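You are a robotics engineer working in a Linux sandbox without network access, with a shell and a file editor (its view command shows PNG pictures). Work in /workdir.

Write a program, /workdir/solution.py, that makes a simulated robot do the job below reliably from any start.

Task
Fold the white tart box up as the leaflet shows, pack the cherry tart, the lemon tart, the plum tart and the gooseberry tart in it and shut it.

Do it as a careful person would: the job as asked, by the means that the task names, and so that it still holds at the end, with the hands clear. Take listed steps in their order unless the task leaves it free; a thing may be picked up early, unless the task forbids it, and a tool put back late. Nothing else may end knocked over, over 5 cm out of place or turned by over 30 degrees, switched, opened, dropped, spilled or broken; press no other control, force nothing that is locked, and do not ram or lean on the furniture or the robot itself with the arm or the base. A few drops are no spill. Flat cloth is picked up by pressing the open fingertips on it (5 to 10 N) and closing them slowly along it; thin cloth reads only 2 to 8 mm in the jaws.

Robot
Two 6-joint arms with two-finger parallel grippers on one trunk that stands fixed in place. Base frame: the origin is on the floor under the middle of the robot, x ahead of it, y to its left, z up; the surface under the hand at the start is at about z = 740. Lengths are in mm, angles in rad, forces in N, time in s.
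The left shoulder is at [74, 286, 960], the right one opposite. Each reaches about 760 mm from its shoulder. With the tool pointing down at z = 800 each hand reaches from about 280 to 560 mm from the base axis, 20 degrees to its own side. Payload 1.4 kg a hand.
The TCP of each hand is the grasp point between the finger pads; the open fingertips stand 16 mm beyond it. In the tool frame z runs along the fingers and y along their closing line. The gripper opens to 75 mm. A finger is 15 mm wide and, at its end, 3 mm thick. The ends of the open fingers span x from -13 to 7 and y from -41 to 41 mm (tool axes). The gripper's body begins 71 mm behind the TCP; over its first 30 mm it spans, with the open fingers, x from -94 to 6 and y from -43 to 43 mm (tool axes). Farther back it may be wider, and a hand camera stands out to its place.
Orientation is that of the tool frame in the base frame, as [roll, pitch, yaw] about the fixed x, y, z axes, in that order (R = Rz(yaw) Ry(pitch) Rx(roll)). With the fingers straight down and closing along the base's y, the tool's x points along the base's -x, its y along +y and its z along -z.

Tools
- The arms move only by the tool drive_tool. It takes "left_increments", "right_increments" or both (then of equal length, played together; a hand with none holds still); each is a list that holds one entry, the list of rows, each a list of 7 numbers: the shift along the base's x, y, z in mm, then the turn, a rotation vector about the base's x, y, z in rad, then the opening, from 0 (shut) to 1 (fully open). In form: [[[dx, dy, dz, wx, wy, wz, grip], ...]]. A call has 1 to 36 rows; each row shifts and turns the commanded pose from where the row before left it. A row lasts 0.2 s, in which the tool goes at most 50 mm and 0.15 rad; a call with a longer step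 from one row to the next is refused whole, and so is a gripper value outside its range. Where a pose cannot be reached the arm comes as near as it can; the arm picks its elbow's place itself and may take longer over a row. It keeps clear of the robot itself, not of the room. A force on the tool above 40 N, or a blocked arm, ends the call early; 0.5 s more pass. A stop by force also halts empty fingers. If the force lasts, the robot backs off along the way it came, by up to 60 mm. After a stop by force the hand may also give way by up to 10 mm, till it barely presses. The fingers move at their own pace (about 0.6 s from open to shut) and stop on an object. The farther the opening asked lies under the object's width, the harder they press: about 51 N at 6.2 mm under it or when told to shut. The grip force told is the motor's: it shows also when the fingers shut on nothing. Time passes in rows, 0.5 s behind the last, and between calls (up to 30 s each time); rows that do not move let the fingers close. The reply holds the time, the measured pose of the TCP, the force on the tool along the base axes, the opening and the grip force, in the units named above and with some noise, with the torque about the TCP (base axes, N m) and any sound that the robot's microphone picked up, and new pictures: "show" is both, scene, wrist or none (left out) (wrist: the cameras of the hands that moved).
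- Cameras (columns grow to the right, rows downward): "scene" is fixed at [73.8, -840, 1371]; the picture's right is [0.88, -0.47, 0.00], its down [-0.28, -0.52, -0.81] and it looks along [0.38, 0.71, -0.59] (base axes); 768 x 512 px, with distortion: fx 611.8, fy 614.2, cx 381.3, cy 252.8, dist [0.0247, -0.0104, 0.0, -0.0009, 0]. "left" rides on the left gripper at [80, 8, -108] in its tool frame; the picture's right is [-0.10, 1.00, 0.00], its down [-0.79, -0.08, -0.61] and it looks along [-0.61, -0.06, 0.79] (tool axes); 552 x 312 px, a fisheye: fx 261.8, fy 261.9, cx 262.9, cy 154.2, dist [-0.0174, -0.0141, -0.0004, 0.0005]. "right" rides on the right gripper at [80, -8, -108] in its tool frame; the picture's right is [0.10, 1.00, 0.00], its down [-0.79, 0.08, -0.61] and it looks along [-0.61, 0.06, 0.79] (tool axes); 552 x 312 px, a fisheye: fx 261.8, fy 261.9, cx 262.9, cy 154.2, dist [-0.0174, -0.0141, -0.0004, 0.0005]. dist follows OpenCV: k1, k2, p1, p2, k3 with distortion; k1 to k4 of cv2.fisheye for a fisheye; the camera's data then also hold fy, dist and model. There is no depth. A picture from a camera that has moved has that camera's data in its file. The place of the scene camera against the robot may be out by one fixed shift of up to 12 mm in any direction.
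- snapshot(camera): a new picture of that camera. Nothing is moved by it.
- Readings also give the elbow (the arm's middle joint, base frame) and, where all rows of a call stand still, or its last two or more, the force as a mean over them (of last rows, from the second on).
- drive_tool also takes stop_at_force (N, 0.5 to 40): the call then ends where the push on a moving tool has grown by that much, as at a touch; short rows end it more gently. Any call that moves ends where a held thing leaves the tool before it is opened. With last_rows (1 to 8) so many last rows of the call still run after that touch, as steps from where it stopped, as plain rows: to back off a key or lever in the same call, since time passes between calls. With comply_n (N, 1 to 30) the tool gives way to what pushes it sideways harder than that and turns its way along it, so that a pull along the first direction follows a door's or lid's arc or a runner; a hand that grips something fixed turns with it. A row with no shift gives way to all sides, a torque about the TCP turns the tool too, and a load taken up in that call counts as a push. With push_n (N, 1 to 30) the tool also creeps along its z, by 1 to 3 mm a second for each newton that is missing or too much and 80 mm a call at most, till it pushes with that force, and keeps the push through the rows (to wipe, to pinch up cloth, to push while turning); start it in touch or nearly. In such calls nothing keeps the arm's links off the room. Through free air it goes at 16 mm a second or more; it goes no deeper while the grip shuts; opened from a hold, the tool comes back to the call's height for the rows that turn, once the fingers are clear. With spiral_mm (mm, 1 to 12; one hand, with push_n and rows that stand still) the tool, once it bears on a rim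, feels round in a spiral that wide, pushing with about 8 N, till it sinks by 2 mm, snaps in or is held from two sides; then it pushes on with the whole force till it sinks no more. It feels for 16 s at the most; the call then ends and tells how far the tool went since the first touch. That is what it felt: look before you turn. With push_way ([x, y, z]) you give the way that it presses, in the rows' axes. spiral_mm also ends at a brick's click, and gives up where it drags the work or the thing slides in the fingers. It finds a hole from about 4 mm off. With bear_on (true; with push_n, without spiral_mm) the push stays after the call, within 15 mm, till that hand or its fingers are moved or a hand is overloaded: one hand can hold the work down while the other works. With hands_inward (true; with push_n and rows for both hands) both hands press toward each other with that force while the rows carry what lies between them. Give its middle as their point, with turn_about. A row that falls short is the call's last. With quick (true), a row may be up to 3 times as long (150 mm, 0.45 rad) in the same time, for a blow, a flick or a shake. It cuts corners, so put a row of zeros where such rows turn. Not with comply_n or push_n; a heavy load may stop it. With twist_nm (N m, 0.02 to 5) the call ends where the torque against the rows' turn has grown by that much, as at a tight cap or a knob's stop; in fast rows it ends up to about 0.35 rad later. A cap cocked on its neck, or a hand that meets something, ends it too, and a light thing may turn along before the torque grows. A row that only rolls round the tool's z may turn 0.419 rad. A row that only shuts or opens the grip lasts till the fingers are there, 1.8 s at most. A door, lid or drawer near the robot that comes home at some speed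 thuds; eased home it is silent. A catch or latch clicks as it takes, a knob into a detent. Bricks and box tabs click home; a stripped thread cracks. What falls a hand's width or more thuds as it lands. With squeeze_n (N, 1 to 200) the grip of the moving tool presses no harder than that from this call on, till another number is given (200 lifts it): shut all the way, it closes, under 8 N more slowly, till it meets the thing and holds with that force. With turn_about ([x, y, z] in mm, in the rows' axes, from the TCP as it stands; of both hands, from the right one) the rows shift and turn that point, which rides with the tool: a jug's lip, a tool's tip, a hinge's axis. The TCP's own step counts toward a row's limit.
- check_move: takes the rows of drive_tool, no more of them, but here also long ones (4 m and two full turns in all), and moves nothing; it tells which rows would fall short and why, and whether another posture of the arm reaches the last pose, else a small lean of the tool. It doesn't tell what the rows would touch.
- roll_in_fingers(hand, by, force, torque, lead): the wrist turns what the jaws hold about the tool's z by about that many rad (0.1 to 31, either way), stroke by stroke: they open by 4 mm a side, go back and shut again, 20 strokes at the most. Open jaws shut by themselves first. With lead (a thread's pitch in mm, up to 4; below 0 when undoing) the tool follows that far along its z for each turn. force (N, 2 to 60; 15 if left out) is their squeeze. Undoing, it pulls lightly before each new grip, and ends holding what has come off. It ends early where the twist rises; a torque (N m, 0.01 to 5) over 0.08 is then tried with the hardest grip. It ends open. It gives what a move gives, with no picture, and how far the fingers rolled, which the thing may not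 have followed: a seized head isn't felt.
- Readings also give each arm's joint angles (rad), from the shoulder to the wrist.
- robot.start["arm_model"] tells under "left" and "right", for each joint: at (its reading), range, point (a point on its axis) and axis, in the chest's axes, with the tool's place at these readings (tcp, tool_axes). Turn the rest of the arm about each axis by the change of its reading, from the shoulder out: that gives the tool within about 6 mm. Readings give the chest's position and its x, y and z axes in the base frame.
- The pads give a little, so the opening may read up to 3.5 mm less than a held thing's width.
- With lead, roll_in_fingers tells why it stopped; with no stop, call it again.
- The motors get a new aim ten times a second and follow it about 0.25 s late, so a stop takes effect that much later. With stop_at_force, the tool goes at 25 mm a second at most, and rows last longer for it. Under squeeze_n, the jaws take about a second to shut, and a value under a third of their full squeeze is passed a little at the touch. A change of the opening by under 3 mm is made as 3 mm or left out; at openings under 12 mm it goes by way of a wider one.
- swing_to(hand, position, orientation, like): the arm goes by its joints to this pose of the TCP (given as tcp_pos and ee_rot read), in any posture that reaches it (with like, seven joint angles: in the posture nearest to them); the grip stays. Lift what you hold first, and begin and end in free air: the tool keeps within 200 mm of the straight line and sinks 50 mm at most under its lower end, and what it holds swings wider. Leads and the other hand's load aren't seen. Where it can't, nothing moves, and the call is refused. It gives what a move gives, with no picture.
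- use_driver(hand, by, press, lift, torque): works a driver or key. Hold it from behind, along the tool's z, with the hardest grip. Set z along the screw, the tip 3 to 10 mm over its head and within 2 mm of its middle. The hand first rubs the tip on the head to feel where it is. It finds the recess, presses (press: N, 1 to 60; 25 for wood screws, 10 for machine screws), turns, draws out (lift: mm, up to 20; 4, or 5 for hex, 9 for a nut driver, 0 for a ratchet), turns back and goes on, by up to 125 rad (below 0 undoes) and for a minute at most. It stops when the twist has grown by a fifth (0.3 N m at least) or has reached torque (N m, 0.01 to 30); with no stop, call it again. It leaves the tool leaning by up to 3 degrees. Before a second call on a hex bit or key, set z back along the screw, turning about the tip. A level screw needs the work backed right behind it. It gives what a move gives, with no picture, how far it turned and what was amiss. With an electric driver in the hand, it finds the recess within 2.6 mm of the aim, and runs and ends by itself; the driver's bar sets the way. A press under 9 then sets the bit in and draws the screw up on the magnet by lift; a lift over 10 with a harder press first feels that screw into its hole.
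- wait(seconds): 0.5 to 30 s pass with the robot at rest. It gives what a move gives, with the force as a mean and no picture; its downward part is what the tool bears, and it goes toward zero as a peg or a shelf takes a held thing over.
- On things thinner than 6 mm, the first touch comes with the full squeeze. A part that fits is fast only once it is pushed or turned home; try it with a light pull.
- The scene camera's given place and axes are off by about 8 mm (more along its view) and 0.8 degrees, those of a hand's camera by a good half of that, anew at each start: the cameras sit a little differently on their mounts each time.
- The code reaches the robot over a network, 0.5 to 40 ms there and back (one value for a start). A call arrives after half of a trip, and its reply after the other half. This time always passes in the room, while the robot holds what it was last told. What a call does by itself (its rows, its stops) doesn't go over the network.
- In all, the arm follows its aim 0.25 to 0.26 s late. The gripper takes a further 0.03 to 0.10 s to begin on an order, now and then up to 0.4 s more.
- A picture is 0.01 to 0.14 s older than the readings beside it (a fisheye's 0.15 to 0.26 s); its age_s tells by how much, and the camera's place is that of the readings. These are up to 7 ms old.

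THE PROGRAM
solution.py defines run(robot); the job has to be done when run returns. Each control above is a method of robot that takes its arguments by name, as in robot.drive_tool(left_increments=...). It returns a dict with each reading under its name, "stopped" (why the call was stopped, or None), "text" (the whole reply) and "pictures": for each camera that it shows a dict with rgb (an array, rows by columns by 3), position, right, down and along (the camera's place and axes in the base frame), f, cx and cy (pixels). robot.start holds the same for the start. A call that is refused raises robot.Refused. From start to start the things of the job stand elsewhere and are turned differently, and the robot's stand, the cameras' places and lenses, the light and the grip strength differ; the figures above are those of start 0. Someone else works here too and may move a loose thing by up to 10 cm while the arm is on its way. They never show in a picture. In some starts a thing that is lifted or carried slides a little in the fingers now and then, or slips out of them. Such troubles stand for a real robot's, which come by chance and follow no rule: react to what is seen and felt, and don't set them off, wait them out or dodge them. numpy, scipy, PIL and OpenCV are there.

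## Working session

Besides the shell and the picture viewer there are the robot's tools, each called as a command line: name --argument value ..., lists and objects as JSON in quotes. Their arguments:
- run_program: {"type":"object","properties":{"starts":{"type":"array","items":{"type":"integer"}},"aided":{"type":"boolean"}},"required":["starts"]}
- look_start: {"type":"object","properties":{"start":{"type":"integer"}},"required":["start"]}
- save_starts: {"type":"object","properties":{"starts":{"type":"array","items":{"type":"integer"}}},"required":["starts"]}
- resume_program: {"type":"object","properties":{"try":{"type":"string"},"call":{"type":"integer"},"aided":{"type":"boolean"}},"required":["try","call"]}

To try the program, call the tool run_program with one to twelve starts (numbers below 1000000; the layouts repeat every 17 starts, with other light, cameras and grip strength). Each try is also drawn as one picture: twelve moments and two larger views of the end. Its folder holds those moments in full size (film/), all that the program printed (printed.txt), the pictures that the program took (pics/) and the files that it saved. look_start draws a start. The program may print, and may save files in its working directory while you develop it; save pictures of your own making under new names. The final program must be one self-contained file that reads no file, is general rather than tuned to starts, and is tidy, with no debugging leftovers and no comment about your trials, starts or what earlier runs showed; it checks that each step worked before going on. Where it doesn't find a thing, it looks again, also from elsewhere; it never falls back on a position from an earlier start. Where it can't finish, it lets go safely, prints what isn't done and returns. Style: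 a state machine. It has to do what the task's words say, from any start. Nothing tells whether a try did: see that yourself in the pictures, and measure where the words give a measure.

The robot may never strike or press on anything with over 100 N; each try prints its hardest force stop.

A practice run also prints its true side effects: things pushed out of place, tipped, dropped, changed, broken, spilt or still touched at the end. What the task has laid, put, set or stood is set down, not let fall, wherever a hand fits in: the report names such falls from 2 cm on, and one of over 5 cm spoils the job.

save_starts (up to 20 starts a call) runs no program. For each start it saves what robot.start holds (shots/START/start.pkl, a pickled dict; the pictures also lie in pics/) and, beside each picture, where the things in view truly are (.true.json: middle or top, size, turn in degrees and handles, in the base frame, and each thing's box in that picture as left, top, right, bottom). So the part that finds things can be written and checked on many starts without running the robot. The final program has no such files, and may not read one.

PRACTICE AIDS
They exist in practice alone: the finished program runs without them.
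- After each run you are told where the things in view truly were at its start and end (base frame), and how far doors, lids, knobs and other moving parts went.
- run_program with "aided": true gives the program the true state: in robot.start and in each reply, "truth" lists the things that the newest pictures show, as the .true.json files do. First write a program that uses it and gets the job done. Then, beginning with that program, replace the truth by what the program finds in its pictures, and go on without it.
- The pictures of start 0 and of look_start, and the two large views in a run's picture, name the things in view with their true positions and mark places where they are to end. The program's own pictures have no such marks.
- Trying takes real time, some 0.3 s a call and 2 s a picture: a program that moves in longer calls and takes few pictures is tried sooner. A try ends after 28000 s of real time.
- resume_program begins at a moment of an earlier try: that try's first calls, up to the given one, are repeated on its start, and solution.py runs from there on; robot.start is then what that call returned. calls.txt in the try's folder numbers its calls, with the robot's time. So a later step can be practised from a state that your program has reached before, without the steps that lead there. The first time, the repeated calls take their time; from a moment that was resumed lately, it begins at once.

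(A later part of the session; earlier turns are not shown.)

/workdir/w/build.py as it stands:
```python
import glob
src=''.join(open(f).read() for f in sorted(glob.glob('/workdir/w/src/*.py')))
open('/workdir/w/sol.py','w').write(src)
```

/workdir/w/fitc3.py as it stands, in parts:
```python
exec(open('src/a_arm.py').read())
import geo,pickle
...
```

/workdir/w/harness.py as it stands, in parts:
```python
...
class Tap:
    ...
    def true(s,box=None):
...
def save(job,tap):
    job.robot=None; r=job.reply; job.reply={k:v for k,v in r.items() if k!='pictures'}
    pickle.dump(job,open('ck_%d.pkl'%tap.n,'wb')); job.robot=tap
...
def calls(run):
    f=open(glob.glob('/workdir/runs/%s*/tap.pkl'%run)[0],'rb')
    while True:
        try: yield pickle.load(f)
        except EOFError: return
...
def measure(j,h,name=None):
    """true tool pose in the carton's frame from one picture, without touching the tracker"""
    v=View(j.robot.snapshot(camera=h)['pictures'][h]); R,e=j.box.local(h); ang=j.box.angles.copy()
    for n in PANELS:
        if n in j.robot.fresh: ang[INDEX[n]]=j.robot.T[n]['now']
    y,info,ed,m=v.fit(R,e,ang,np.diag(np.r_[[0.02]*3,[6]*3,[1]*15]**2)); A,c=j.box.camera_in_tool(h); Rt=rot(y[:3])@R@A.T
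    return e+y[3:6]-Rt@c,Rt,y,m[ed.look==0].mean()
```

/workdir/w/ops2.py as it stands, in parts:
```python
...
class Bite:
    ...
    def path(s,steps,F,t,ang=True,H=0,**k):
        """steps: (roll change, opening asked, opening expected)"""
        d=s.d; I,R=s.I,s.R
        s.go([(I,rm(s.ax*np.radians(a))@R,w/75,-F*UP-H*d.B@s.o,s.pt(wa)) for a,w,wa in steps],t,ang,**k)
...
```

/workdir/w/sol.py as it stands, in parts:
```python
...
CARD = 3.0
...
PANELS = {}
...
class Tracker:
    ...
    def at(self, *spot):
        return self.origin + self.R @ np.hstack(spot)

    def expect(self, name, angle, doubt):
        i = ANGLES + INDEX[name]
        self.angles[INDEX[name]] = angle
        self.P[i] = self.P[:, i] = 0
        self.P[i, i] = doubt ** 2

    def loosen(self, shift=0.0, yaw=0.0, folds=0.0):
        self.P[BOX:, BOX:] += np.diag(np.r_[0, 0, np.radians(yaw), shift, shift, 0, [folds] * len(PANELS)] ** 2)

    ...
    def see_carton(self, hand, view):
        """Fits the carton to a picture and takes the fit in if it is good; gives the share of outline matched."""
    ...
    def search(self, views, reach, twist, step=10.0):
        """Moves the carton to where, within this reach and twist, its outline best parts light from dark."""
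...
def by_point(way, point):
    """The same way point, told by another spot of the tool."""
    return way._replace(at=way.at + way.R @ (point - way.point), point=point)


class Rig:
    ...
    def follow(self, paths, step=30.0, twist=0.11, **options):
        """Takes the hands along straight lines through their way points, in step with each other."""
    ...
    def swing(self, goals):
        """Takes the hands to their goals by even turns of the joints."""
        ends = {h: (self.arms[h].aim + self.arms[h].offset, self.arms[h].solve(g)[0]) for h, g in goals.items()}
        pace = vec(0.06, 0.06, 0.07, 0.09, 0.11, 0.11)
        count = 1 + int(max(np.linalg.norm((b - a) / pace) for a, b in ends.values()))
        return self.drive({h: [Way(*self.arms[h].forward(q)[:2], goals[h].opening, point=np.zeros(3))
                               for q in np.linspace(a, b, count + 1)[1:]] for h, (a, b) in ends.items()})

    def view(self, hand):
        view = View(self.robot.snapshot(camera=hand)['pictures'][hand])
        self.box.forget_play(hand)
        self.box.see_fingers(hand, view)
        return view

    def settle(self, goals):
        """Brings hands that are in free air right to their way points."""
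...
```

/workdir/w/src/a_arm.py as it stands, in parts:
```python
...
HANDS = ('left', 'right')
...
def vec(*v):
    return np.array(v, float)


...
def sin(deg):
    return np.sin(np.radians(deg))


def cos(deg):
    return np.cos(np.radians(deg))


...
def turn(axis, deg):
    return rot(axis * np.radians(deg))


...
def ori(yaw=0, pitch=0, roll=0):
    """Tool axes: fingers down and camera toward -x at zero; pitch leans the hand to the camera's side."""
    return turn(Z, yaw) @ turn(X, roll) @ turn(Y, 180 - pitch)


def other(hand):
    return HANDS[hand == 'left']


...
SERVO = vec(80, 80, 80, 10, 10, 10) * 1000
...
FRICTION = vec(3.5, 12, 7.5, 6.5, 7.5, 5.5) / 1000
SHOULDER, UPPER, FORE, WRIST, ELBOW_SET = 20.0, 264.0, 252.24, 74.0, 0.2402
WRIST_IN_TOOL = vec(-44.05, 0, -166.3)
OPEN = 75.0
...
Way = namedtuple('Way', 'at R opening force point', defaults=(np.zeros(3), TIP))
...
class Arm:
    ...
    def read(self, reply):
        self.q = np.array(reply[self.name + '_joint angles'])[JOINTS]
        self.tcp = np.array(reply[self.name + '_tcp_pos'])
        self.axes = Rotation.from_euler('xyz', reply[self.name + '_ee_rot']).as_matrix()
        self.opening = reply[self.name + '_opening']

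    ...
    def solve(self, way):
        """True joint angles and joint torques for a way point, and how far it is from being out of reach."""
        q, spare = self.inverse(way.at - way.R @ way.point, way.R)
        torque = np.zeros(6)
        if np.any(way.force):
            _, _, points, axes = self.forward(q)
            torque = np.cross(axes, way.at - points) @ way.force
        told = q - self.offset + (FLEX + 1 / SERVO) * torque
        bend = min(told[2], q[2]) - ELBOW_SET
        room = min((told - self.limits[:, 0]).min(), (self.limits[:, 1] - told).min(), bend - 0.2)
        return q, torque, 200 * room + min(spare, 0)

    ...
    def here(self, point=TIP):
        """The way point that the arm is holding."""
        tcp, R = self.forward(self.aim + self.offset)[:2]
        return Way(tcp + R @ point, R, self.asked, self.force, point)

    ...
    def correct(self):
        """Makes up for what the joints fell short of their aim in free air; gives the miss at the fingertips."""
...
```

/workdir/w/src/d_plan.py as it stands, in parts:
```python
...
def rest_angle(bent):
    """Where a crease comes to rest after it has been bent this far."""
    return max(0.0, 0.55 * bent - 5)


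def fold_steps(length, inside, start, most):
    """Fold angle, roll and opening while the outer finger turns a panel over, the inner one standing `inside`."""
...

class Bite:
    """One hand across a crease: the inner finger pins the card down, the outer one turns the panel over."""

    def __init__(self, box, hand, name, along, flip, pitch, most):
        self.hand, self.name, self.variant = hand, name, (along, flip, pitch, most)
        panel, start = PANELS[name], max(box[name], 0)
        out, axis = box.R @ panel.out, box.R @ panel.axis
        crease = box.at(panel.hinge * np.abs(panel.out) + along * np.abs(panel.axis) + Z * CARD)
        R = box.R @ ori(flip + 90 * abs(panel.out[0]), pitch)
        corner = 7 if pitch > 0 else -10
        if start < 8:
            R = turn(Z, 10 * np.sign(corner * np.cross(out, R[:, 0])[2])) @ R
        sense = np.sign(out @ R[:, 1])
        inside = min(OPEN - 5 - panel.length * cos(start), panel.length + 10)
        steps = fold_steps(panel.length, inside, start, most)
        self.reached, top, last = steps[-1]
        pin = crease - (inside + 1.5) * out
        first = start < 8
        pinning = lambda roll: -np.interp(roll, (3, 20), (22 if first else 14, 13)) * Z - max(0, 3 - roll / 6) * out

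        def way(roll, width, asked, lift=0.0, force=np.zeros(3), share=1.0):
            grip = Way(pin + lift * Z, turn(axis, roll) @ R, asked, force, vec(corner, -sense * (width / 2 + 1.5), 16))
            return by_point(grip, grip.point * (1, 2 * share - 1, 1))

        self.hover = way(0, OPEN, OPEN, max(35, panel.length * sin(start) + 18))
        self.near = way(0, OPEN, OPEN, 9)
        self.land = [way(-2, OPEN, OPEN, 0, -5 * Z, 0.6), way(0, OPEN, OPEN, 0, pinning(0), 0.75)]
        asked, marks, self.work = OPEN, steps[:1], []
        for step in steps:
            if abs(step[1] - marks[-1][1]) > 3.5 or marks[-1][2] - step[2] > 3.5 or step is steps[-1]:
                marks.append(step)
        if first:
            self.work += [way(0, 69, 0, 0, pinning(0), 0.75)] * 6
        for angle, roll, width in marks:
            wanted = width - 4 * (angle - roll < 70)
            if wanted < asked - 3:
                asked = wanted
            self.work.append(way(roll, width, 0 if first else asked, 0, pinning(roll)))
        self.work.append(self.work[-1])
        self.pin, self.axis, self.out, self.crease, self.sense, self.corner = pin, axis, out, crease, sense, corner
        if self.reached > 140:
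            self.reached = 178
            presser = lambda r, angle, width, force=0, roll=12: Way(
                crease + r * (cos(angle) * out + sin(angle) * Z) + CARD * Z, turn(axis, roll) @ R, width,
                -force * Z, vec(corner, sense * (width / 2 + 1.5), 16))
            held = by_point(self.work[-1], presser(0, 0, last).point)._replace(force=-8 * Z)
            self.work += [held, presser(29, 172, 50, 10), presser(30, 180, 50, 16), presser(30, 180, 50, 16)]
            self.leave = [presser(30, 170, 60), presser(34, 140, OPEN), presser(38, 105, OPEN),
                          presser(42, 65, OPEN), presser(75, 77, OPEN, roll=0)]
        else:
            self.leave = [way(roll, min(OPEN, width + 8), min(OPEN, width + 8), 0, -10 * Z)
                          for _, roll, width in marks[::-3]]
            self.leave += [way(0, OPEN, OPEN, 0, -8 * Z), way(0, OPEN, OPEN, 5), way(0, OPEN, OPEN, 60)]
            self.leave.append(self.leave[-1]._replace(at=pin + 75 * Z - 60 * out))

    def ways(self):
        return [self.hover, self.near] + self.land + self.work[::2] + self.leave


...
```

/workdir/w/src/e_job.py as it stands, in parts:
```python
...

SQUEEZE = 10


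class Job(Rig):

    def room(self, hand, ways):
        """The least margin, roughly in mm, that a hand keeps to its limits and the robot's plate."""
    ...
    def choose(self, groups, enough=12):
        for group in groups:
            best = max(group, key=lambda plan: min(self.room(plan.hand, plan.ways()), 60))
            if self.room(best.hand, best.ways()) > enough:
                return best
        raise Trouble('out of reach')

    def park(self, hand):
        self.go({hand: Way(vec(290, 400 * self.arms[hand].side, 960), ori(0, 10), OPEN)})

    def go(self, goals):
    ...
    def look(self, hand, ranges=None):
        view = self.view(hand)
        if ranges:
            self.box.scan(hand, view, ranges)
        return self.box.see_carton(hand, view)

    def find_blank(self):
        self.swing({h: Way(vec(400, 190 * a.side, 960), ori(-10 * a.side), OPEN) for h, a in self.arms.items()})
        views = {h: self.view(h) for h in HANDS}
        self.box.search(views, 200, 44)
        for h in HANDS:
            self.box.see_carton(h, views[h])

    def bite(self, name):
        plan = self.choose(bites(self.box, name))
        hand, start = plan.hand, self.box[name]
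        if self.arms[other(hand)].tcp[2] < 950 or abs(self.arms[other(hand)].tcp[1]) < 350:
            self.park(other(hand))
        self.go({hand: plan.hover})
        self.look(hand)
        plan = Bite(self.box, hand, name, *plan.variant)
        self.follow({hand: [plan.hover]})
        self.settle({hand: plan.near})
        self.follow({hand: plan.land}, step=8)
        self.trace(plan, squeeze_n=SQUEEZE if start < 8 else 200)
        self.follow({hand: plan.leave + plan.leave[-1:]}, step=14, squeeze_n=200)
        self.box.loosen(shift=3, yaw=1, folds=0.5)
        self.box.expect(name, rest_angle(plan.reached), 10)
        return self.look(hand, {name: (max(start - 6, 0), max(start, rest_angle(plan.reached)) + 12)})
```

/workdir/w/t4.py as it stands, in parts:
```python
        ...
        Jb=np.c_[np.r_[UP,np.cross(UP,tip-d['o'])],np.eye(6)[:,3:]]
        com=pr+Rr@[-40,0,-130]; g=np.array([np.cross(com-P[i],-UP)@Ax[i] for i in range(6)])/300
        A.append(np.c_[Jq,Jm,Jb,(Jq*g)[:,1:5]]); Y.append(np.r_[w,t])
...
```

```bash
cd /workdir/w; python - <<'E'
s=open('src/d_plan.py').read()
i=s.index('class Bite:')
s=s[:i]+'''class Bite:
    """One hand across a crease: the inner finger pins the card down, the outer one turns the panel over."""

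    def __init__(self, box, name, hand, along, flip, pitch, most):
        self.hand, self.variant = hand, (hand, along, flip, pitch, most)
        panel, start = PANELS[name], max(box[name], 0)
        self.name, flat = name, start < 7
        out, axis = box.R @ panel.out, box.R @ panel.axis
        crease = box.at(panel.hinge * np.abs(panel.out) + along * np.abs(panel.axis) + Z * CARD)
        R = box.R @ ori(flip + 90 * abs(panel.out[0]), pitch)
        corner = 7 if pitch > 0 else -10
        if flat:
            R = turn(Z, 10 * np.sign(corner * np.cross(out, R[:, 0])[2])) @ R
        sense = np.sign(out @ R[:, 1])
        wide = panel.length + 9
        inside = min(OPEN - 5 - panel.length * cos(start), wide)
        steps = fold_steps(panel.length, inside, start, min(most, 24) if flat else most)
        self.reached = steps[-1][0]
        pinning = np.interp(start, (6, 8, 30), (25, 18, 13))

        def way(roll, width, asked, press=0.0, lift=0.0, share=1.0, inside=inside):
            pin = Way(crease - (inside + 1.5) * out + lift * Z, turn(axis, roll) @ R, asked,
                      -press * Z - press * max(0, 0.15 - roll / 120) * out, vec(corner, -sense * (width / 2 + 1.5), 16))
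            return by_point(pin, pin.point * (1, 2 * share - 1, 1))

        self.hover = way(0, OPEN, OPEN, lift=max(45, panel.length * sin(start) + 20))
        self.near = way(0, OPEN, OPEN, lift=9)
        self.land = [way(-2, OPEN, OPEN, 5, share=0.6), way(0, OPEN, OPEN, pinning, share=0.75)]
        asked, marks, self.work = OPEN, steps[:1], []
        for step in steps:
            if abs(step[1] - marks[-1][1]) > 3.5 or marks[-1][2] - step[2] > 3.5 or step is steps[-1]:
                marks.append(step)
        if flat:
            self.work += [way(0, 69, 65, pinning, share=0.75)] * 4
        for angle, roll, width in marks:
            wanted = width - 4 * (angle - roll < 70)
            if wanted < asked - 3:
                asked = wanted
            self.work.append(way(roll, width, asked, pinning if angle - roll < 70 else 11))
        self.work.append(self.work[-1])
        self.axis, self.out, self.crease, self.sense, self.corner = axis, out, crease, sense, corner
        if self.reached > 138:
            self.reached, grip = 180, wide - 29
            self.work += [way(roll, width, width, 9, share=0, inside=inside + (wide - inside) * part)
                          for part in (0.0, 0.33, 0.66) for roll, width in [self.shuffle(marks[-1], grip, part)]]
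            self.work += [way(5, grip, grip, 18, share=0.15, inside=wide)] * 3
            self.leave = [way(roll, width, width, 14, inside=wide)
                          for roll, width in ((6, grip), (16, grip + 4), (23, grip + 12), (23, grip + 22), (17, 72))]
            inside = wide
        else:
            self.leave = [way(roll, min(OPEN, width + 8), min(OPEN, width + 8), 10) for _, roll, width in marks[::-3]]
        self.leave += [way(0, OPEN, OPEN, press, lift, inside=inside) for press, lift in ((8, 0), (0, 5), (0, 72))]

    @staticmethod
    def shuffle(last, grip, part):
        """Roll and opening while the inner finger backs out from under the folded panel."""
        _, roll, width = last
        across = width * cos(roll) + (grip - width * cos(roll)) * part
        up = width * sin(roll) * (1 - part) + 3 * part
        return np.degrees(np.arctan2(up, across)), np.hypot(up, across)

    def ways(self):
        return [self.hover, self.near] + self.land + self.work[::2] + self.leave[::2]


def bites(box, name):
    along = {'side': (0, -30, 30, -60, 60), 'wing': (-232, -208, -258), 'flap': (0, -40, 40)}[name.split()[-1]]
    pitches = (-5, 5) if box[name] < 7 else (-5, 5, -20, 20)
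    for most in (38, 33, 29):
        yield [Bite(box, name, *variant, most) for variant in itertools.product(HANDS, along, (0, 180), pitches)]
'''
open('src/d_plan.py','w').write(s)
s=open('src/a_arm.py').read()
s=s.replace("return q, torque, 200 * room + min(spare, 0)","return q, torque, min(200 * room + min(spare, 0), 150 * (0.5 - np.linalg.norm(torque / SERVO * LEVER)))")
s=s.replace("SHOULDER, UPPER","LEVER = vec(1.5, 2, 1.5, 1, 1, 0.5)\nSHOULDER, UPPER",1)
open('src/a_arm.py','w').write(s)
s=open('src/e_job.py').read()
i=s.index('    def find_blank')
s=s[:i].replace("SQUEEZE = 10\n\n\n","")+'''    def find_blank(self):
        self.swing({h: Way(vec(400, 190 * a.side, 960), ori(-10 * a.side), OPEN) for h, a in self.arms.items()})
        views = {h: self.view(h) for h in HANDS}
        self.box.search(views, 200, 44)
        for h in HANDS:
            self.box.see_carton(h, views[h])
        for hand, v, height in (('right', -190, 60), ('left', 20, 60)):
            self.clear_for(hand)
            for yaw, height in ((25, 110), (-15, height)):
                self.go({hand: Way(self.box.at(-30, v, height), self.box.R @ ori(yaw * self.arms[hand].side, 10), OPEN)})
                print('cal', self.look(hand), self.box.fingers_seen)

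    def clear_for(self, hand):
        if self.arms[other(hand)].tcp[2] < 950 or abs(self.arms[other(hand)].tcp[1]) < 350:
            self.park(other(hand))

    def back_off(self, hand):
        """Lifts a hand that was stopped straight up, and finds out where its command stands."""
        now = self.arms[hand].here()
        up = now._replace(at=now.at + 90 * Z)
        self.follow({hand: [up, up, up._replace(opening=OPEN)]}, step=15)
        self.arms[hand].correct()

    def crease(self, name, wanted):
        """Bites a panel over again and again, until it stands up by itself."""
        plan, ranges = None, None
        for _ in range(8):
            if not plan or self.room(plan.hand, Bite(self.box, name, *plan.variant).ways()) < 15:
                plan = self.choose(bites(self.box, name))
            hand = plan.hand
            self.clear_for(hand)
            self.go({hand: Bite(self.box, name, *plan.variant).hover})
            q = self.look(hand, ranges)
            print('  q %.2f' % q, self.robot.true(self.box)); save(self, self.robot)
            if self.box[name] > wanted:
                return
            plan, start = Bite(self.box, name, *plan.variant), self.box[name]
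            self.follow({hand: [plan.hover]})
            self.settle({hand: plan.near})
            if not (self.follow({hand: plan.land}, step=8) and self.trace(plan)
                    and self.follow({hand: plan.leave}, step=10)):
                self.back_off(hand)
            self.box.loosen(shift=5, yaw=2, folds=0.5)
            self.box.expect(name, max(start, rest_angle(plan.reached)), 10)
            ranges = {name: (max(start - 6, 0), self.box[name] + 12)}
'''
open('src/e_job.py','w').write(s)
s=open('harness.py').read()
s+="sol.save=save\n"
open('harness.py','w').write(s)
E
cat > /workdir/solution.py <<'E'
import sys; sys.path.insert(0,'/workdir/w')
from harness import *
def trace(s,p,**k):
    h=p.hand; a=s.arms[h]; B=s.box.R; print(p.name,p.variant,'plan %.0f'%p.reached)
    n=len(p.work); cuts=[n-6,n-3,n] if p.reached==180 else [n]
    for i,e in zip([0]+cuts,cuts):
        if not s.follow({h:p.work[i:e]},step=8,**k): return False
        t,R,y,q=measure(s,h); w=p.work[min(e,n)-1]
        pin=t+R@vec(p.corner,-p.sense*(a.opening/2+1.5),16)-B.T@(p.crease-s.box.origin); o=B.T@p.out
        print('   th %3.0f roll %.0f/%.0f w %.1f/%.0f g%2.0f in %.1f z %.1f slide %.0f'%(s.robot.T.get(p.name,{'now':-99})['now'],np.degrees(np.arcsin(R[2,1]*p.sense)),np.degrees(np.arcsin(w.R[2,1]*p.sense)),a.opening,w.opening,s.reply[h+'_grip_force'],-pin@o,pin[2],y[3:6]@o))
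    return True
Job.trace=trace
def run(robot):
    Tap.strict=False
    tap=Tap(robot); j=Job(tap); j.find_blank()
    for name in ('near side','far side'):
        j.crease(name,82)
E
python dry2.py 14 | cut -c1-200 | grep -v '   th'
```

```text
  q 1.00 true [415, 47] y-10 est [415, 47] y-10.0
near side ('left', 60, 180, 5, 38) plan 32
  q 1.00 true [415, 47] y-10 est [415, 47] y-10.0 NS=-0/13
near side ('left', 60, 180, 5, 38) plan 63
  q 1.00 true [415, 47] y-10 est [415, 47] y-10.0 NS=-0/29
near side ('left', 60, 180, 5, 38) plan 127
  q 1.00 true [415, 47] y-10 est [415, 47] y-10.0 NS=-0/65
near side ('right', -60, 0, 20, 38) plan 180Traceback (most recent call last):
  File "/workdir/w/dry2.py", line 39, in <module>
    try: solution.run(f)
         ~~~~~~~~~~~~^^^
  File "/workdir/solution.py", line 17, in run
    j.crease(name,82)
    ~~~~~~~~^^^^^^^^^
  File "/workdir/w/sol.py", line 873, in crease
    if not plan or self.room(plan.hand, Bite(self.box, name, *plan.variant).ways()) < 15:
                                        ~~~~^^^^^^^^^^^^^^^^^^^^^^^^^^^^^^^
  File "/workdir/w/sol.py", line 750, in __init__
    self.reached = steps[-1][0]
                   ~~~~~^^^^
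IndexError: list index out of range
```

```bash
cd /workdir/w; python - <<'E'
from harness import *
for L in (52,43.5):
  for most in (29,33,38,42):
    o=[]
    for st in (0,8,12,16,20,25,30,35,40,50,60,70,80,90):
        ins=min(70-L*cos(st),L+9); s=fold_steps(L,ins,st,most); o.append('%d:%d'%(st,s[-1][0]) if s else '-')
    print(L,most,' '.join(o))
for st in (12,29,34):
  print(np.array(fold_steps(52,70-52*cos(st),st,38))[::3].T)
E
```

```text
52 29 0:38 8:46 12:50 16:56 20:60 25:67 30:76 35:117 40:118 50:118 60:160 70:160 80:160 -
52 33 0:42 8:52 12:56 16:62 20:66 25:73 30:122 35:121 40:122 50:122 60:160 70:160 80:160 -
52 38 0:50 8:58 12:62 16:68 20:74 25:81 30:126 35:127 40:126 50:156 60:160 70:160 80:160 -
52 42 0:54 8:64 12:68 16:74 20:78 25:87 30:130 35:131 40:152 50:158 60:160 70:160 80:160 -
43.5 29 0:46 8:54 12:58 16:64 20:70 25:117 30:118 35:117 40:118 50:160 60:160 70:160 80:160 -
43.5 33 0:52 8:60 12:66 16:70 20:76 25:121 30:122 35:121 40:122 50:160 60:160 70:160 80:160 -
43.5 38 0:60 8:68 12:74 16:80 20:126 25:127 30:126 35:159 40:160 50:160 60:160 70:160 80:160 -
43.5 42 0:66 8:74 12:80 16:86 20:130 25:157 30:158 35:159 40:160 50:160 60:160 70:160 80:160 -
[[12.  18.  24.  30.  36.  42.  48.  54.  60. ]
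 [-0.   4.4  8.7 13.1 17.4 21.8 26.2 30.7 35.2]
 [70.3 70.1 69.7 69.1 68.4 67.6 66.6 65.4 64.1]]
[[ 29.   35.   41.   47.   53.   59.   65.   71.   77.   83.   89.   95.  101.  107.  113.  119.  125. ]
 [ -0.    3.9   7.7  11.6  15.4  19.2  23.   26.8  30.6  34.3  38.   38.   38.   38.   38.   38.   38. ]
 [ 70.7  69.8  68.8  67.5  66.   64.4  62.6  60.6  58.4  56.1  53.5  49.1  44.4  39.5  34.3  29.   23.5]]
[[ 34.   40.   46.   52.   58.   64.   70.   76.   82.   88.   94.  100.  106.  112.  118.  124. ]
 [  0.    3.7   7.3  10.9  14.5  18.   21.5  25.   28.4  31.8  35.5  38.   38.   38.   38.   38. ]
 [ 70.8  69.7  68.3  66.8  65.   63.1  60.9  58.5  56.   53.3  50.6  47.1  42.2  37.   31.7  26.3]]
```

```bash
cd /workdir/w; sed -i 's/panel, start = PANELS\[name\], max(box\[name\], 0)/panel, start = PANELS[name], np.clip(box[name], 0, 80)/' src/d_plan.py; python dry2.py 14 | cut -c1-200 | grep -v '   th'
```

```text
  q 1.00 true [415, 47] y-10 est [415, 47] y-10.0
near side ('left', 60, 180, 5, 38) plan 32
  q 1.00 true [415, 47] y-10 est [415, 47] y-10.0 NS=-0/13
near side ('left', 60, 180, 5, 38) plan 63
  q 1.00 true [415, 47] y-10 est [415, 47] y-10.0 NS=-0/29
near side ('left', 60, 180, 5, 38) plan 127
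  q 1.00 true [415, 47] y-10 est [415, 47] y-10.0 NS=-0/65
near side ('right', -60, 0, 20, 38) plan 180
  q 1.00 true [415, 47] y-10 est [415, 47] y-10.0 NS=-0/94
  q 1.00 true [415, 47] y-10 est [415, 47] y-10.0 NS=-0/94
far side ('left', 60, 0, 5, 38) plan 32
  q 1.00 true [415, 47] y-10 est [415, 47] y-10.0 NS=-0/94 FS=?/13
far side ('left', 60, 0, 5, 38) plan 63
  q 1.00 true [415, 47] y-10 est [415, 47] y-10.0 NS=-0/94 FS=?/29
far side ('left', 60, 0, 5, 38) plan 127
  q 1.00 true [415, 47] y-10 est [415, 47] y-10.0 NS=-0/94 FS=?/65
far side ('left', 60, 0, 5, 38) plan 180
  q 1.00 true [415, 47] y-10 est [415, 47] y-10.0 NS=-0/94 FS=?/94
14 dry done 70 calls 597 rows 1 s
```

run_program --starts '[14]' --aided true

```text
start 14: the program ran to its end; ended at 314 s after 199 calls; force stops 0; side effects: none; picture: runs/046_start14/film.png
truly, at the start (base frame, mm): white tart box middle [415.0, 49.0, 741.0], turned 170.0 degrees; cherry tart middle [439.0, 442.0, 750.0], turned 147.0 degrees; white tart box inside top [414.0, 47.0, 743.0], turned 170.0 degrees; lemon tart middle [543.0, 374.0, 750.0], turned -117.0 degrees; plum tart middle [332.0, -359.0, 750.0], turned -134.0 degrees; gooseberry tart middle [640.0, -308.0, 750.0], turned 64.0 degrees; white tart box right front ear middle [330.0, 179.0, 741.0], turned to -0.0 degrees (shut 90.0, open 0.0); white tart box wall top middle [440.0, 187.0, 741.0], turned to -0.0 degrees (shut 90.0, open 0.0); white tart box front wall middle [435.0, 159.0, 741.0], turned to -0.0 degrees (shut 90.0, open 0.0); white tart box inner wall middle [445.0, 215.0, 741.0], turned to -0.0 degrees (shut 90.0, open 0.0); white tart box right lid wing middle [279.0, -153.0, 741.0], turned to 0.0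 degrees (shut 90.0, open 0.0); white tart box right side middle [309.0, 68.0, 741.0], turned to -0.0 degrees (shut 90.0, open 0.0); white tart box right back ear middle [289.0, -42.0, 741.0], turned to 0.0 degrees (shut 90.0, open 0.0); white tart box lid middle [375.0, -167.0, 741.0], turned to 0.0 degrees (shut 90.0, open 0.0); white tart box back wall middle [394.0, -62.0, 741.0], turned to -0.0 degrees (shut 90.0, open 0.0); white tart box lid flap middle [356.0, -268.0, 741.0], turned to 0.0 degrees (shut 90.0, open 0.0)
truly, at the end (base frame, mm): white tart box middle [400.0, 49.0, 742.0], turned 172.0 degrees; cherry tart middle [439.0, 442.0, 750.0], turned 147.0 degrees; white tart box inside top [400.0, 48.0, 743.0], turned 172.0 degrees; lemon tart middle [543.0, 374.0, 750.0], turned -117.0 degrees; plum tart middle [332.0, -359.0, 750.0], turned -134.0 degrees; gooseberry tart middle [640.0, -308.0, 750.0], turned 64.0 degrees; white tart box left side middle [506.0, 35.0, 742.0], turned to 0.8 degrees (shut 90.0, open 0.0); white tart box left front ear middle [521.0, 146.0, 742.0], turned to 0.1 degrees (shut 90.0, open 0.0); white tart box front wall middle [415.0, 161.0, 742.0], turned to 0.3 degrees (shut 90.0, open 0.0); white tart box wall top middle [419.0, 189.0, 742.0], turned to -0.0 degrees (shut 90.0, open 0.0); white tart box inner wall middle [423.0, 217.0, 742.0], turned to -0.0 degrees (shut 90.0, open 0.0); white tart box left back ear middle [491.0, -76.0, 742.0], turned to 0.1 degrees (shut 90.0, open 0.0); leaflet middle [713.0, -6.0, 873.0], turned -90.0 degrees; white tart box back wall middle [385.0, -62.0, 742.0], turned to 0.0 degrees (shut 90.0, open 0.0); white tart box right front ear middle [309.0, 175.0, 742.0], turned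 to 1.1 degrees (shut 90.0, open 0.0); white tart box right side middle [294.0, 64.0, 742.0], turned to 0.0 degrees (shut 90.0, open 0.0)
truly, parts that move: white tart box right front ear turns from 90 (shut) to 0 (open) degrees: -0 at the start, -0 to 1.4 on the way, 1.1 at the end; white tart box wall top turns from 90 (shut) to 0 (open) degrees: -0 at the start, -0 to -0 on the way, -0 at the end; white tart box front wall turns from 90 (shut) to 0 (open) degrees: -0 at the start, -0 to 0.4 on the way, 0.3 at the end; white tart box inner wall turns from 90 (shut) to 0 (open) degrees: -0 at the start, -0 to -0 on the way, -0 at the end; white tart box right lid wing turns from 90 (shut) to 0 (open) degrees: 0 at the start, 0 to 0 on the way, 0 at the end; white tart box right side turns from 90 (shut) to 0 (open) degrees: -0 at the start, -0 to 0.8 on the way, 0 at the end; white tart box right back ear turns from 90 (shut) to 0 (open) degrees: 0 at the start, 0 to 0.1 on the way, 0.1 at the end; white tart box lid turns from 90 (shut) to 0 (open) degrees: 0 at the start, 0 to 0 on the way, 0 at the end
1.9
near side ('left', 60, 180, 5, 38) plan 32
   th   0 roll 24/24 w 64.5/66 g 0 in 18.9 z 0.8 slide -2
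  q 0.84 true [415, 46] y-10 est [410, 39] y-12.0
near side ('left', 60, 180, 5, 38) plan 32
   th   0 roll 24/24 w 64.2/66 g 0 in 18.7 z 0.9 slide -1
  q 0.85 true [415, 46] y-11 est [411, 39] y-12.0
near side ('left', 60, 180, 5, 38) plan 32
   th   0 roll 24/24 w 64.5/66 g 0 in 18.9 z 1.0 slide -2
  q 0.87 true [416, 46] y-11 est [412, 39] y-12.2
near side ('left', 60, 180, 5, 38) plan 32
   th   0 roll 24/24 w 64.2/66 g 0 in 18.4 z 1.0 slide -2
  q 0.84 true [417, 46] y-11 est [413, 39] y-12.3 NS=0/-2
near side ('left', 60, 180, 5, 38) plan 32
   th   1 roll 24/24 w 66.0/66 g 0 in 18.3 z 1.0 slide -2
  q 0.84 true [417, 45] y-11 est [414, 39] y-12.5
near side ('left', 60, 180, 5, 38) plan 32
   th   0 roll 24/24 w 65.8/66 g 0 in 19.8 z 0.9 slide -2
  q 0.88 true [418, 45] y-11 est [414, 38] y-12.5
near side ('left', 60, 180, 5, 38) plan 32
   th  -0 roll 23/24 w 64.5/66 g 0 in 19.2 z 0.9 slide -2
  q 0.86 true [418, 45] y-11 est [414, 38] y-12.4
near side ('left', 60, 180, 5, 38) plan 32
   th  -0 roll 24/24 w 66.3/66 g 0 in 19.3 z 0.9 slide -3
  #111 >> None left hand out of reach, approached as far as the arm can: row 5 (row 5: joint 4 at its end (1 is at the shoulder); short by 7.0 mm and 0.07 rad)
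  q 0.96 true [418, 45] y-11 est [416, 38] y-12.2
far side ('left', 60, 0, 5, 38) plan 33
   th   0 roll 23/24 w 65.8/66 g 0 in 16.6 z 0.4 slide 4
  q 0.96 true [416, 45] y-11 est [413, 38] y-11.7
far side ('left', 60, 0, 5, 38) plan 32
   th   0 roll 23/24 w 65.8/66 g 0 in 16.7 z 0.3 slide 3
  q 0.95 true [414, 45] y-10 est [412, 38] y-11.4
far side ('left', 60, 0, 5, 38) plan 32
   th   1 roll 23/24 w 64.5/66 g 0 in 16.4 z 0.4 slide 4
  q 0.97 true [412, 46] y-10 est [409, 38] y-11.1
far side ('left', 60, 0, 5, 38) plan 32
   th   0 roll 23/24 w 64.5/66 g 0 in 16.4 z 0.4 slide 3
  q 0.98 true [409, 46] y-9 est [407, 39] y-10.5
far side ('left', 60, 0, 5, 38) plan 32
   th   0 roll 23/24 w 64.5/66 g 0 in 16.4 z 0.2 slide 4
  q 0.94 true [407, 46] y-9 est [404, 40] y-10.1
far side ('left', 60, 0, 5, 38) plan 32
   th   0 roll 23/24 w 66.0/66 g 0 in 15.8 z 0.3 slide 4
  q 0.96 true [404, 47] y-9 est [402, 39] y-9.5
far side ('left', 60, 0, 5, 38) plan 32
   th   0 roll 23/24 w 66.0/66 g 0 in 16.5 z 0.1 slide 3
  q 0.94 true [402, 47] y-8 est [399, 40] y-9.2
far side ('left', 60, 0, 5, 38) plan 32
   th   1 roll 24/24 w 65.8/66 g 0 in 16.0 z 0.3 slide 3
```

```bash
cd /workdir; head -c 900 runs/046_start14/printed.txt; ls runs/046_start14/pics | head -30 | tr '\n' ' '; cd w; python - <<'E'
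from harness import *
for n,name,k,r in calls('046'):
    if name=='drive_tool' and 18<n<34:
        h='left'; rows=k.get(h+'_increments',[[]])[0]
        print(n,len(rows),[round(x[6]*75) for x in rows],r[h+'_opening'],r[h+'_grip_force'],r[h+'_force'])
E
```

```text
cal 0.9277337991966391 {'left': 0, 'right': 1}
cal 0.9141730766791802 {'left': 0, 'right': 1}
cal 0.9407247357663855 {'left': 1, 'right': 1}
cal 0.8463207271927637 {'left': 2, 'right': 1}
  q 0.91 true [415, 47] y-10 est [411, 40] y-11.9
near side ('left', 60, 180, 5, 38) plan 32
   th   0 roll 24/24 w 64.5/66 g 0 in 18.9 z 0.8 slide -2
  q 0.84 true [415, 46] y-10 est [410, 39] y-12.0
near side ('left', 60, 180, 5, 38) plan 32
   th   0 roll 24/24 w 64.2/66 g 0 in 18.7 z 0.9 slide -1
  q 0.85 true [415, 46] y-11 est [411, 39] y-12.0
near side ('left', 60, 180, 5, 38) plan 32
   th   0 roll 24/24 w 64.5/66 g 0 in 18.9 z 1.0 slide -2
  q 0.87 true [416, 46] y-11 est [412, 39] y-12.2
near side ('left', 60, 180, 5, 38) plan 32
   th   0 roll 24/24 w 64.2/66 g 0 in 18.4 z 1.0 slide -2
  q 0.84 true [417, 46] y-11 est [413, 39] y-12.3 NS=0/-2
near side ('left', 60, 180, 5, 38) plan 32
   th  000_left.json 000_left.png 000_right.json 000_right.png 000_scene.json 000_scene.png 002_left.json 002_left.png 003_right.json 003_right.png 012_right.json 012_right.png 016_right.json 016_right.png 026_left.json 026_left.png 030_left.json 030_left.png 035_left.json 035_left.png 042_left.json 042_left.png 046_left.json 046_left.png 056_left.json 056_left.png 060_left.json 060_left.png 070_left.json 070_left.png 19 24 [75, 75, 75, 75, 75, 75, 75, 75, 75, 75, 75, 75, 75, 75, 75, 75, 75, 75, 75, 75, 75, 75, 75, 75] 74.9 0.0 [-0.4, 1.4, -0.2]
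20 2 [75, 75] 74.9 0.1 [-0.9, -0.1, 0.3]
22 1 [75] 74.9 0.1 [0.4, 1.0, 0.0]
23 7 [75, 75, 75, 75, 75, 75, 75] 74.9 0.1 [1.7, -1.3, -0.2]
24 3 [75, 75, 75] 74.9 0.0 [0.3, 0.2, 0.3]
26 2 [75, 75] 74.9 0.1 [0.4, 0.8, -0.7]
27 15 [75, 75, 75, 75, 75, 75, 75, 75, 75, 75, 75, 75, 75, 75, 75] 74.9 0.0 [-0.1, -1.5, 0.5]
28 4 [75, 75, 75, 75] 74.9 0.1 [-0.4, 0.4, 1.5]
30 1 [75] 74.9 0.0 [-2.0, 0.0, 0.7]
31 2 [75, 75] 74.9 0.1 [-1.1, -1.3, 0.4]
32 12 [75, 75, 75, 75, 75, 75, 75, 75, 75, 75, 75, 75] 74.6 0.1 [-6.9, 1.2, 26.6]
33 12 [65, 65, 65, 65, 66, 66, 66, 66, 66, 66, 66, 66] 64.5 0.0 [-1.2, 0.3, 26.4]
```

View /workdir/runs/046_start14/film.png

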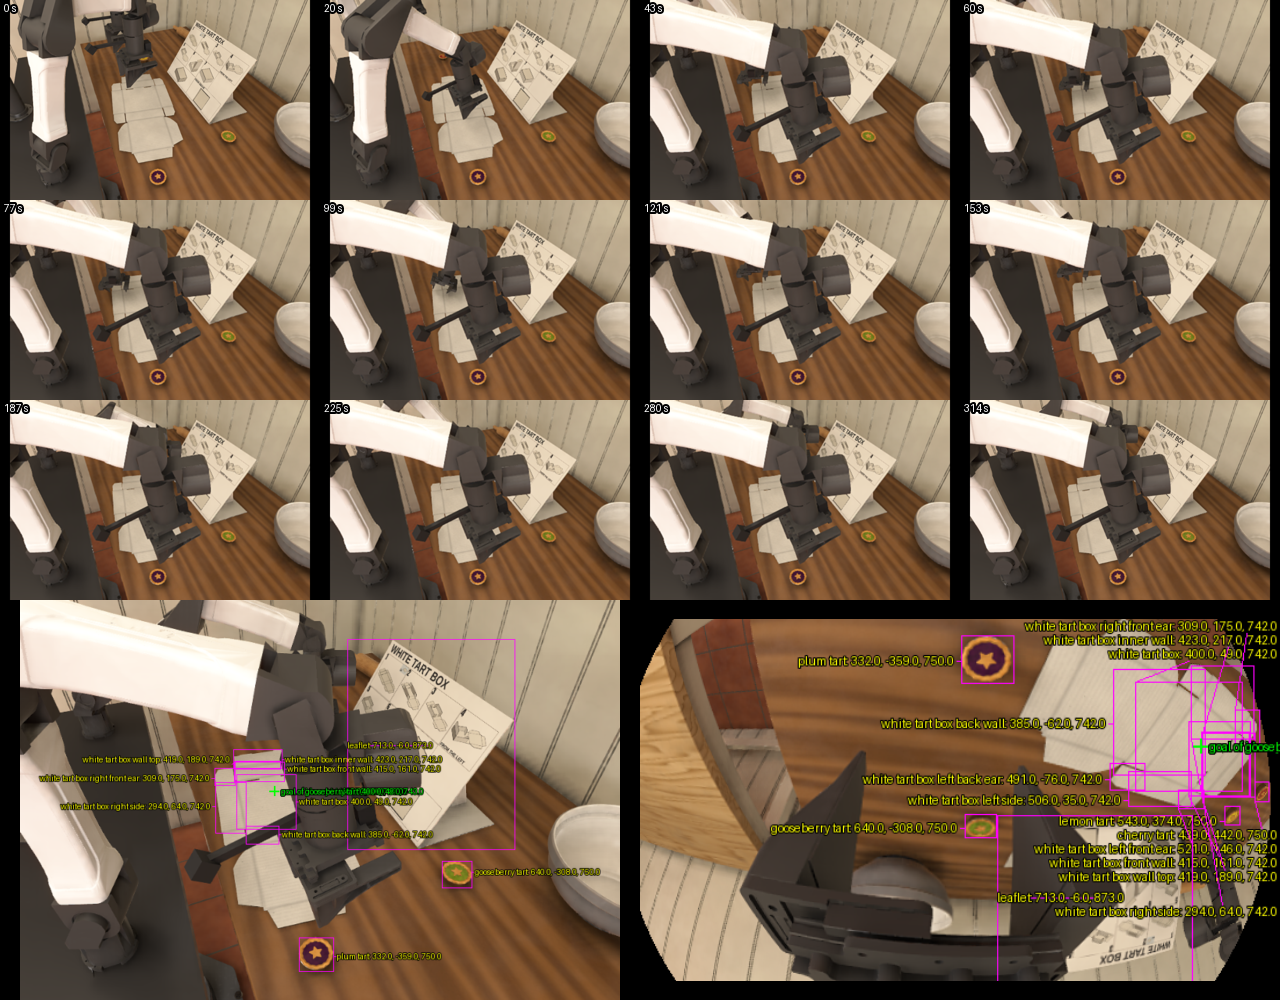

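```bash
cd /workdir/w; python - <<'E'
s=open('src/d_plan.py').read()
s=s.replace("""        pinning = np.interp(start, (6, 8, 30), (25, 18, 13))
""","""        pinning, self.squeeze = (25, 14.5) if flat else (19, 11) if start < 25 else (14, 10)
""")
s=s.replace("""        if flat:
            self.work += [way(0, 69, 65, pinning, share=0.75)] * 4
        for angle, roll, width in marks:
            wanted = width - 4 * (angle - roll < 70)
""","""        self.work += [way(0, steps[0][2], steps[0][2] - 9, pinning, share=0.75)] * 4
        for angle, roll, width in marks:
            wanted = width - np.interp(angle - roll, (25, 80), (9, 1))
""")
s=s.replace("way(roll, width, asked, pinning if angle - roll < 70 else 11)","way(roll, width, asked, pinning)")
open('src/d_plan.py','w').write(s)
s=open('src/e_job.py').read()
s=s.replace("self.trace(plan)\n","self.trace(plan, squeeze_n=plan.squeeze)\n").replace("plan.leave}, step=10)","plan.leave}, step=10, squeeze_n=200)")
s=s.replace("range(8)","range(6)")
open('src/e_job.py','w').write(s)
E
python dry2.py 14 | cut -c1-200 | grep -v '   th' | grep -v '  q '; sed -i "s/('near side','far side')/('near side',)/" ../solution.py
```

```text
near side ('left', 60, 180, 5, 38) plan 32
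near side ('left', 60, 180, 5, 38) plan 63
near side ('left', 60, 180, 5, 38) plan 127
near side ('right', -60, 0, 20, 38) plan 180
far side ('left', 60, 0, 5, 38) plan 32
far side ('left', 60, 0, 5, 38) plan 63
far side ('left', 60, 0, 5, 38) plan 127
far side ('left', 60, 0, 5, 38) plan 180
14 dry done 70 calls 629 rows 1 s
```

run_program --starts '[14]' --aided true

```text
start 14: the program ran to its end; ended at 138 s after 91 calls; force stops 0; side effects: none; picture: runs/047_start14/film.png
truly, at the start (base frame, mm): white tart box middle [415.0, 49.0, 741.0], turned 170.0 degrees; cherry tart middle [439.0, 442.0, 750.0], turned 147.0 degrees; white tart box inside top [414.0, 47.0, 743.0], turned 170.0 degrees; lemon tart middle [543.0, 374.0, 750.0], turned -117.0 degrees; plum tart middle [332.0, -359.0, 750.0], turned -134.0 degrees; gooseberry tart middle [640.0, -308.0, 750.0], turned 64.0 degrees; white tart box right front ear middle [330.0, 179.0, 741.0], turned to -0.0 degrees (shut 90.0, open 0.0); white tart box wall top middle [440.0, 187.0, 741.0], turned to -0.0 degrees (shut 90.0, open 0.0); white tart box front wall middle [435.0, 159.0, 741.0], turned to -0.0 degrees (shut 90.0, open 0.0); white tart box inner wall middle [445.0, 215.0, 741.0], turned to -0.0 degrees (shut 90.0, open 0.0); white tart box right lid wing middle [279.0, -153.0, 741.0], turned to 0.0 degrees (shut 90.0, open 0.0); white tart box right side middle [309.0, 68.0, 741.0], turned to -0.0 degrees (shut 90.0, open 0.0); white tart box right back ear middle [289.0, -42.0, 741.0], turned to 0.0 degrees (shut 90.0, open 0.0); white tart box lid middle [375.0, -167.0, 741.0], turned to 0.0 degrees (shut 90.0, open 0.0); white tart box back wall middle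 [394.0, -62.0, 741.0], turned to -0.0 degrees (shut 90.0, open 0.0); white tart box lid flap middle [356.0, -268.0, 741.0], turned to 0.0 degrees (shut 90.0, open 0.0)
truly, at the end (base frame, mm): white tart box middle [414.0, 48.0, 742.0], turned 170.0 degrees; cherry tart middle [439.0, 442.0, 750.0], turned 147.0 degrees; white tart box inside top [413.0, 47.0, 743.0], turned 170.0 degrees; lemon tart middle [543.0, 374.0, 750.0], turned -117.0 degrees; plum tart middle [332.0, -359.0, 750.0], turned -134.0 degrees; gooseberry tart middle [640.0, -308.0, 750.0], turned 64.0 degrees; white tart box right front ear middle [329.0, 178.0, 742.0], turned to 0.2 degrees (shut 90.0, open 0.0); white tart box right side middle [308.0, 68.0, 742.0], turned to 0.0 degrees (shut 90.0, open 0.0); white tart box front wall middle [434.0, 159.0, 742.0], turned to 0.0 degrees (shut 90.0, open 0.0); white tart box wall top middle [439.0, 187.0, 742.0], turned to -0.0 degrees (shut 90.0, open 0.0); white tart box inner wall middle [444.0, 215.0, 742.0], turned to -0.0 degrees (shut 90.0, open 0.0); white tart box right back ear middle [288.0, -42.0, 742.0], turned to 0.0 degrees (shut 90.0, open 0.0); white tart box back wall middle [394.0, -62.0, 741.0], turned to -0.0 degrees (shut 90.0, open 0.0); white tart box left front ear middle [539.0, 140.0, 742.0], turned to 0.0 degrees (shut 90.0, open 0.0); white tart box left side middle [519.0, 29.0, 742.0], turned to 0.0 degrees (shut 90.0, open 0.0); white tart box lid flap middle [356.0, -268.0, 741.0], turned to 0.0 degrees (shut 90.0, open 0.0)
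truly, parts that move: white tart box right front ear turns from 90 (shut) to 0 (open) degrees: -0 at the start, -0 to 0.2 on the way, 0.2 at the end; white tart box wall top turns from 90 (shut) to 0 (open) degrees: -0 at the start, -0 to -0 on the way, -0 at the end; white tart box front wall turns from 90 (shut) to 0 (open) degrees: -0 at the start, -0 to -0 on the way, 0 at the end; white tart box inner wall turns from 90 (shut) to 0 (open) degrees: -0 at the start, -0 to -0 on the way, -0 at the end; white tart box right lid wing turns from 90 (shut) to 0 (open) degrees: 0 at the start, 0 to 0 on the way, 0 at the end; white tart box right side turns from 90 (shut) to 0 (open) degrees: -0 at the start, -0 to 0.6 on the way, 0 at the end; white tart box right back ear turns from 90 (shut) to 0 (open) degrees: 0 at the start, 0 to 0 on the way, 0 at the end; white tart box lid turns from 90 (shut) to 0 (open) degrees: 0 at the start, 0 to 0 on the way, 0 at the end
cal 0.9186447431456368 {'left': 0, 'right': 1}
cal 0.9366940585049716 {'left': 0, 'right': 1}
cal 0.9233266596208539 {'left': 1, 'right': 1}
cal 0.8460220551826585 {'left': 2, 'right': 1}
  q 0.91 true [415, 47] y-10 est [410, 40] y-12.0
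near side ('left', 60, 180, 5, 38) plan 32
   th   0 roll 24/24 w 60.1/61 g 0 in 18.0 z 0.8 slide -3
  q 0.85 true [414, 47] y-10 est [410, 40] y-12.0
near side ('left', 60, 180, 5, 38) plan 32
   th   0 roll 23/24 w 60.6/61 g 0 in 18.8 z 0.8 slide -2
  q 0.87 true [414, 46] y-10 est [410, 39] y-12.1
near side ('left', 60, 180, 5, 38) plan 32
   th   0 roll 22/24 w 60.8/61 g 0 in 22.1 z 0.5 slide -2
  q 0.85 true [414, 46] y-10 est [409, 40] y-12.0
near side ('left', 60, 180, 5, 38) plan 32
   th   1 roll 22/24 w 60.3/61 g 0 in 21.4 z 0.5 slide -2
  q 0.84 true [414, 46] y-10 est [409, 39] y-12.0
near side ('left', 60, 180, 5, 38) plan 32
   th   0 roll 23/24 w 61.4/61 g 0 in 21.1 z 0.6 slide -1
  q 0.89 true [414, 46] y-10 est [409, 40] y-11.9
near side ('left', 60, 180, 5, 38) plan 32
   th   0 roll 23/24 w 60.3/61 g 0 in 19.2 z 0.7 slide -2
```

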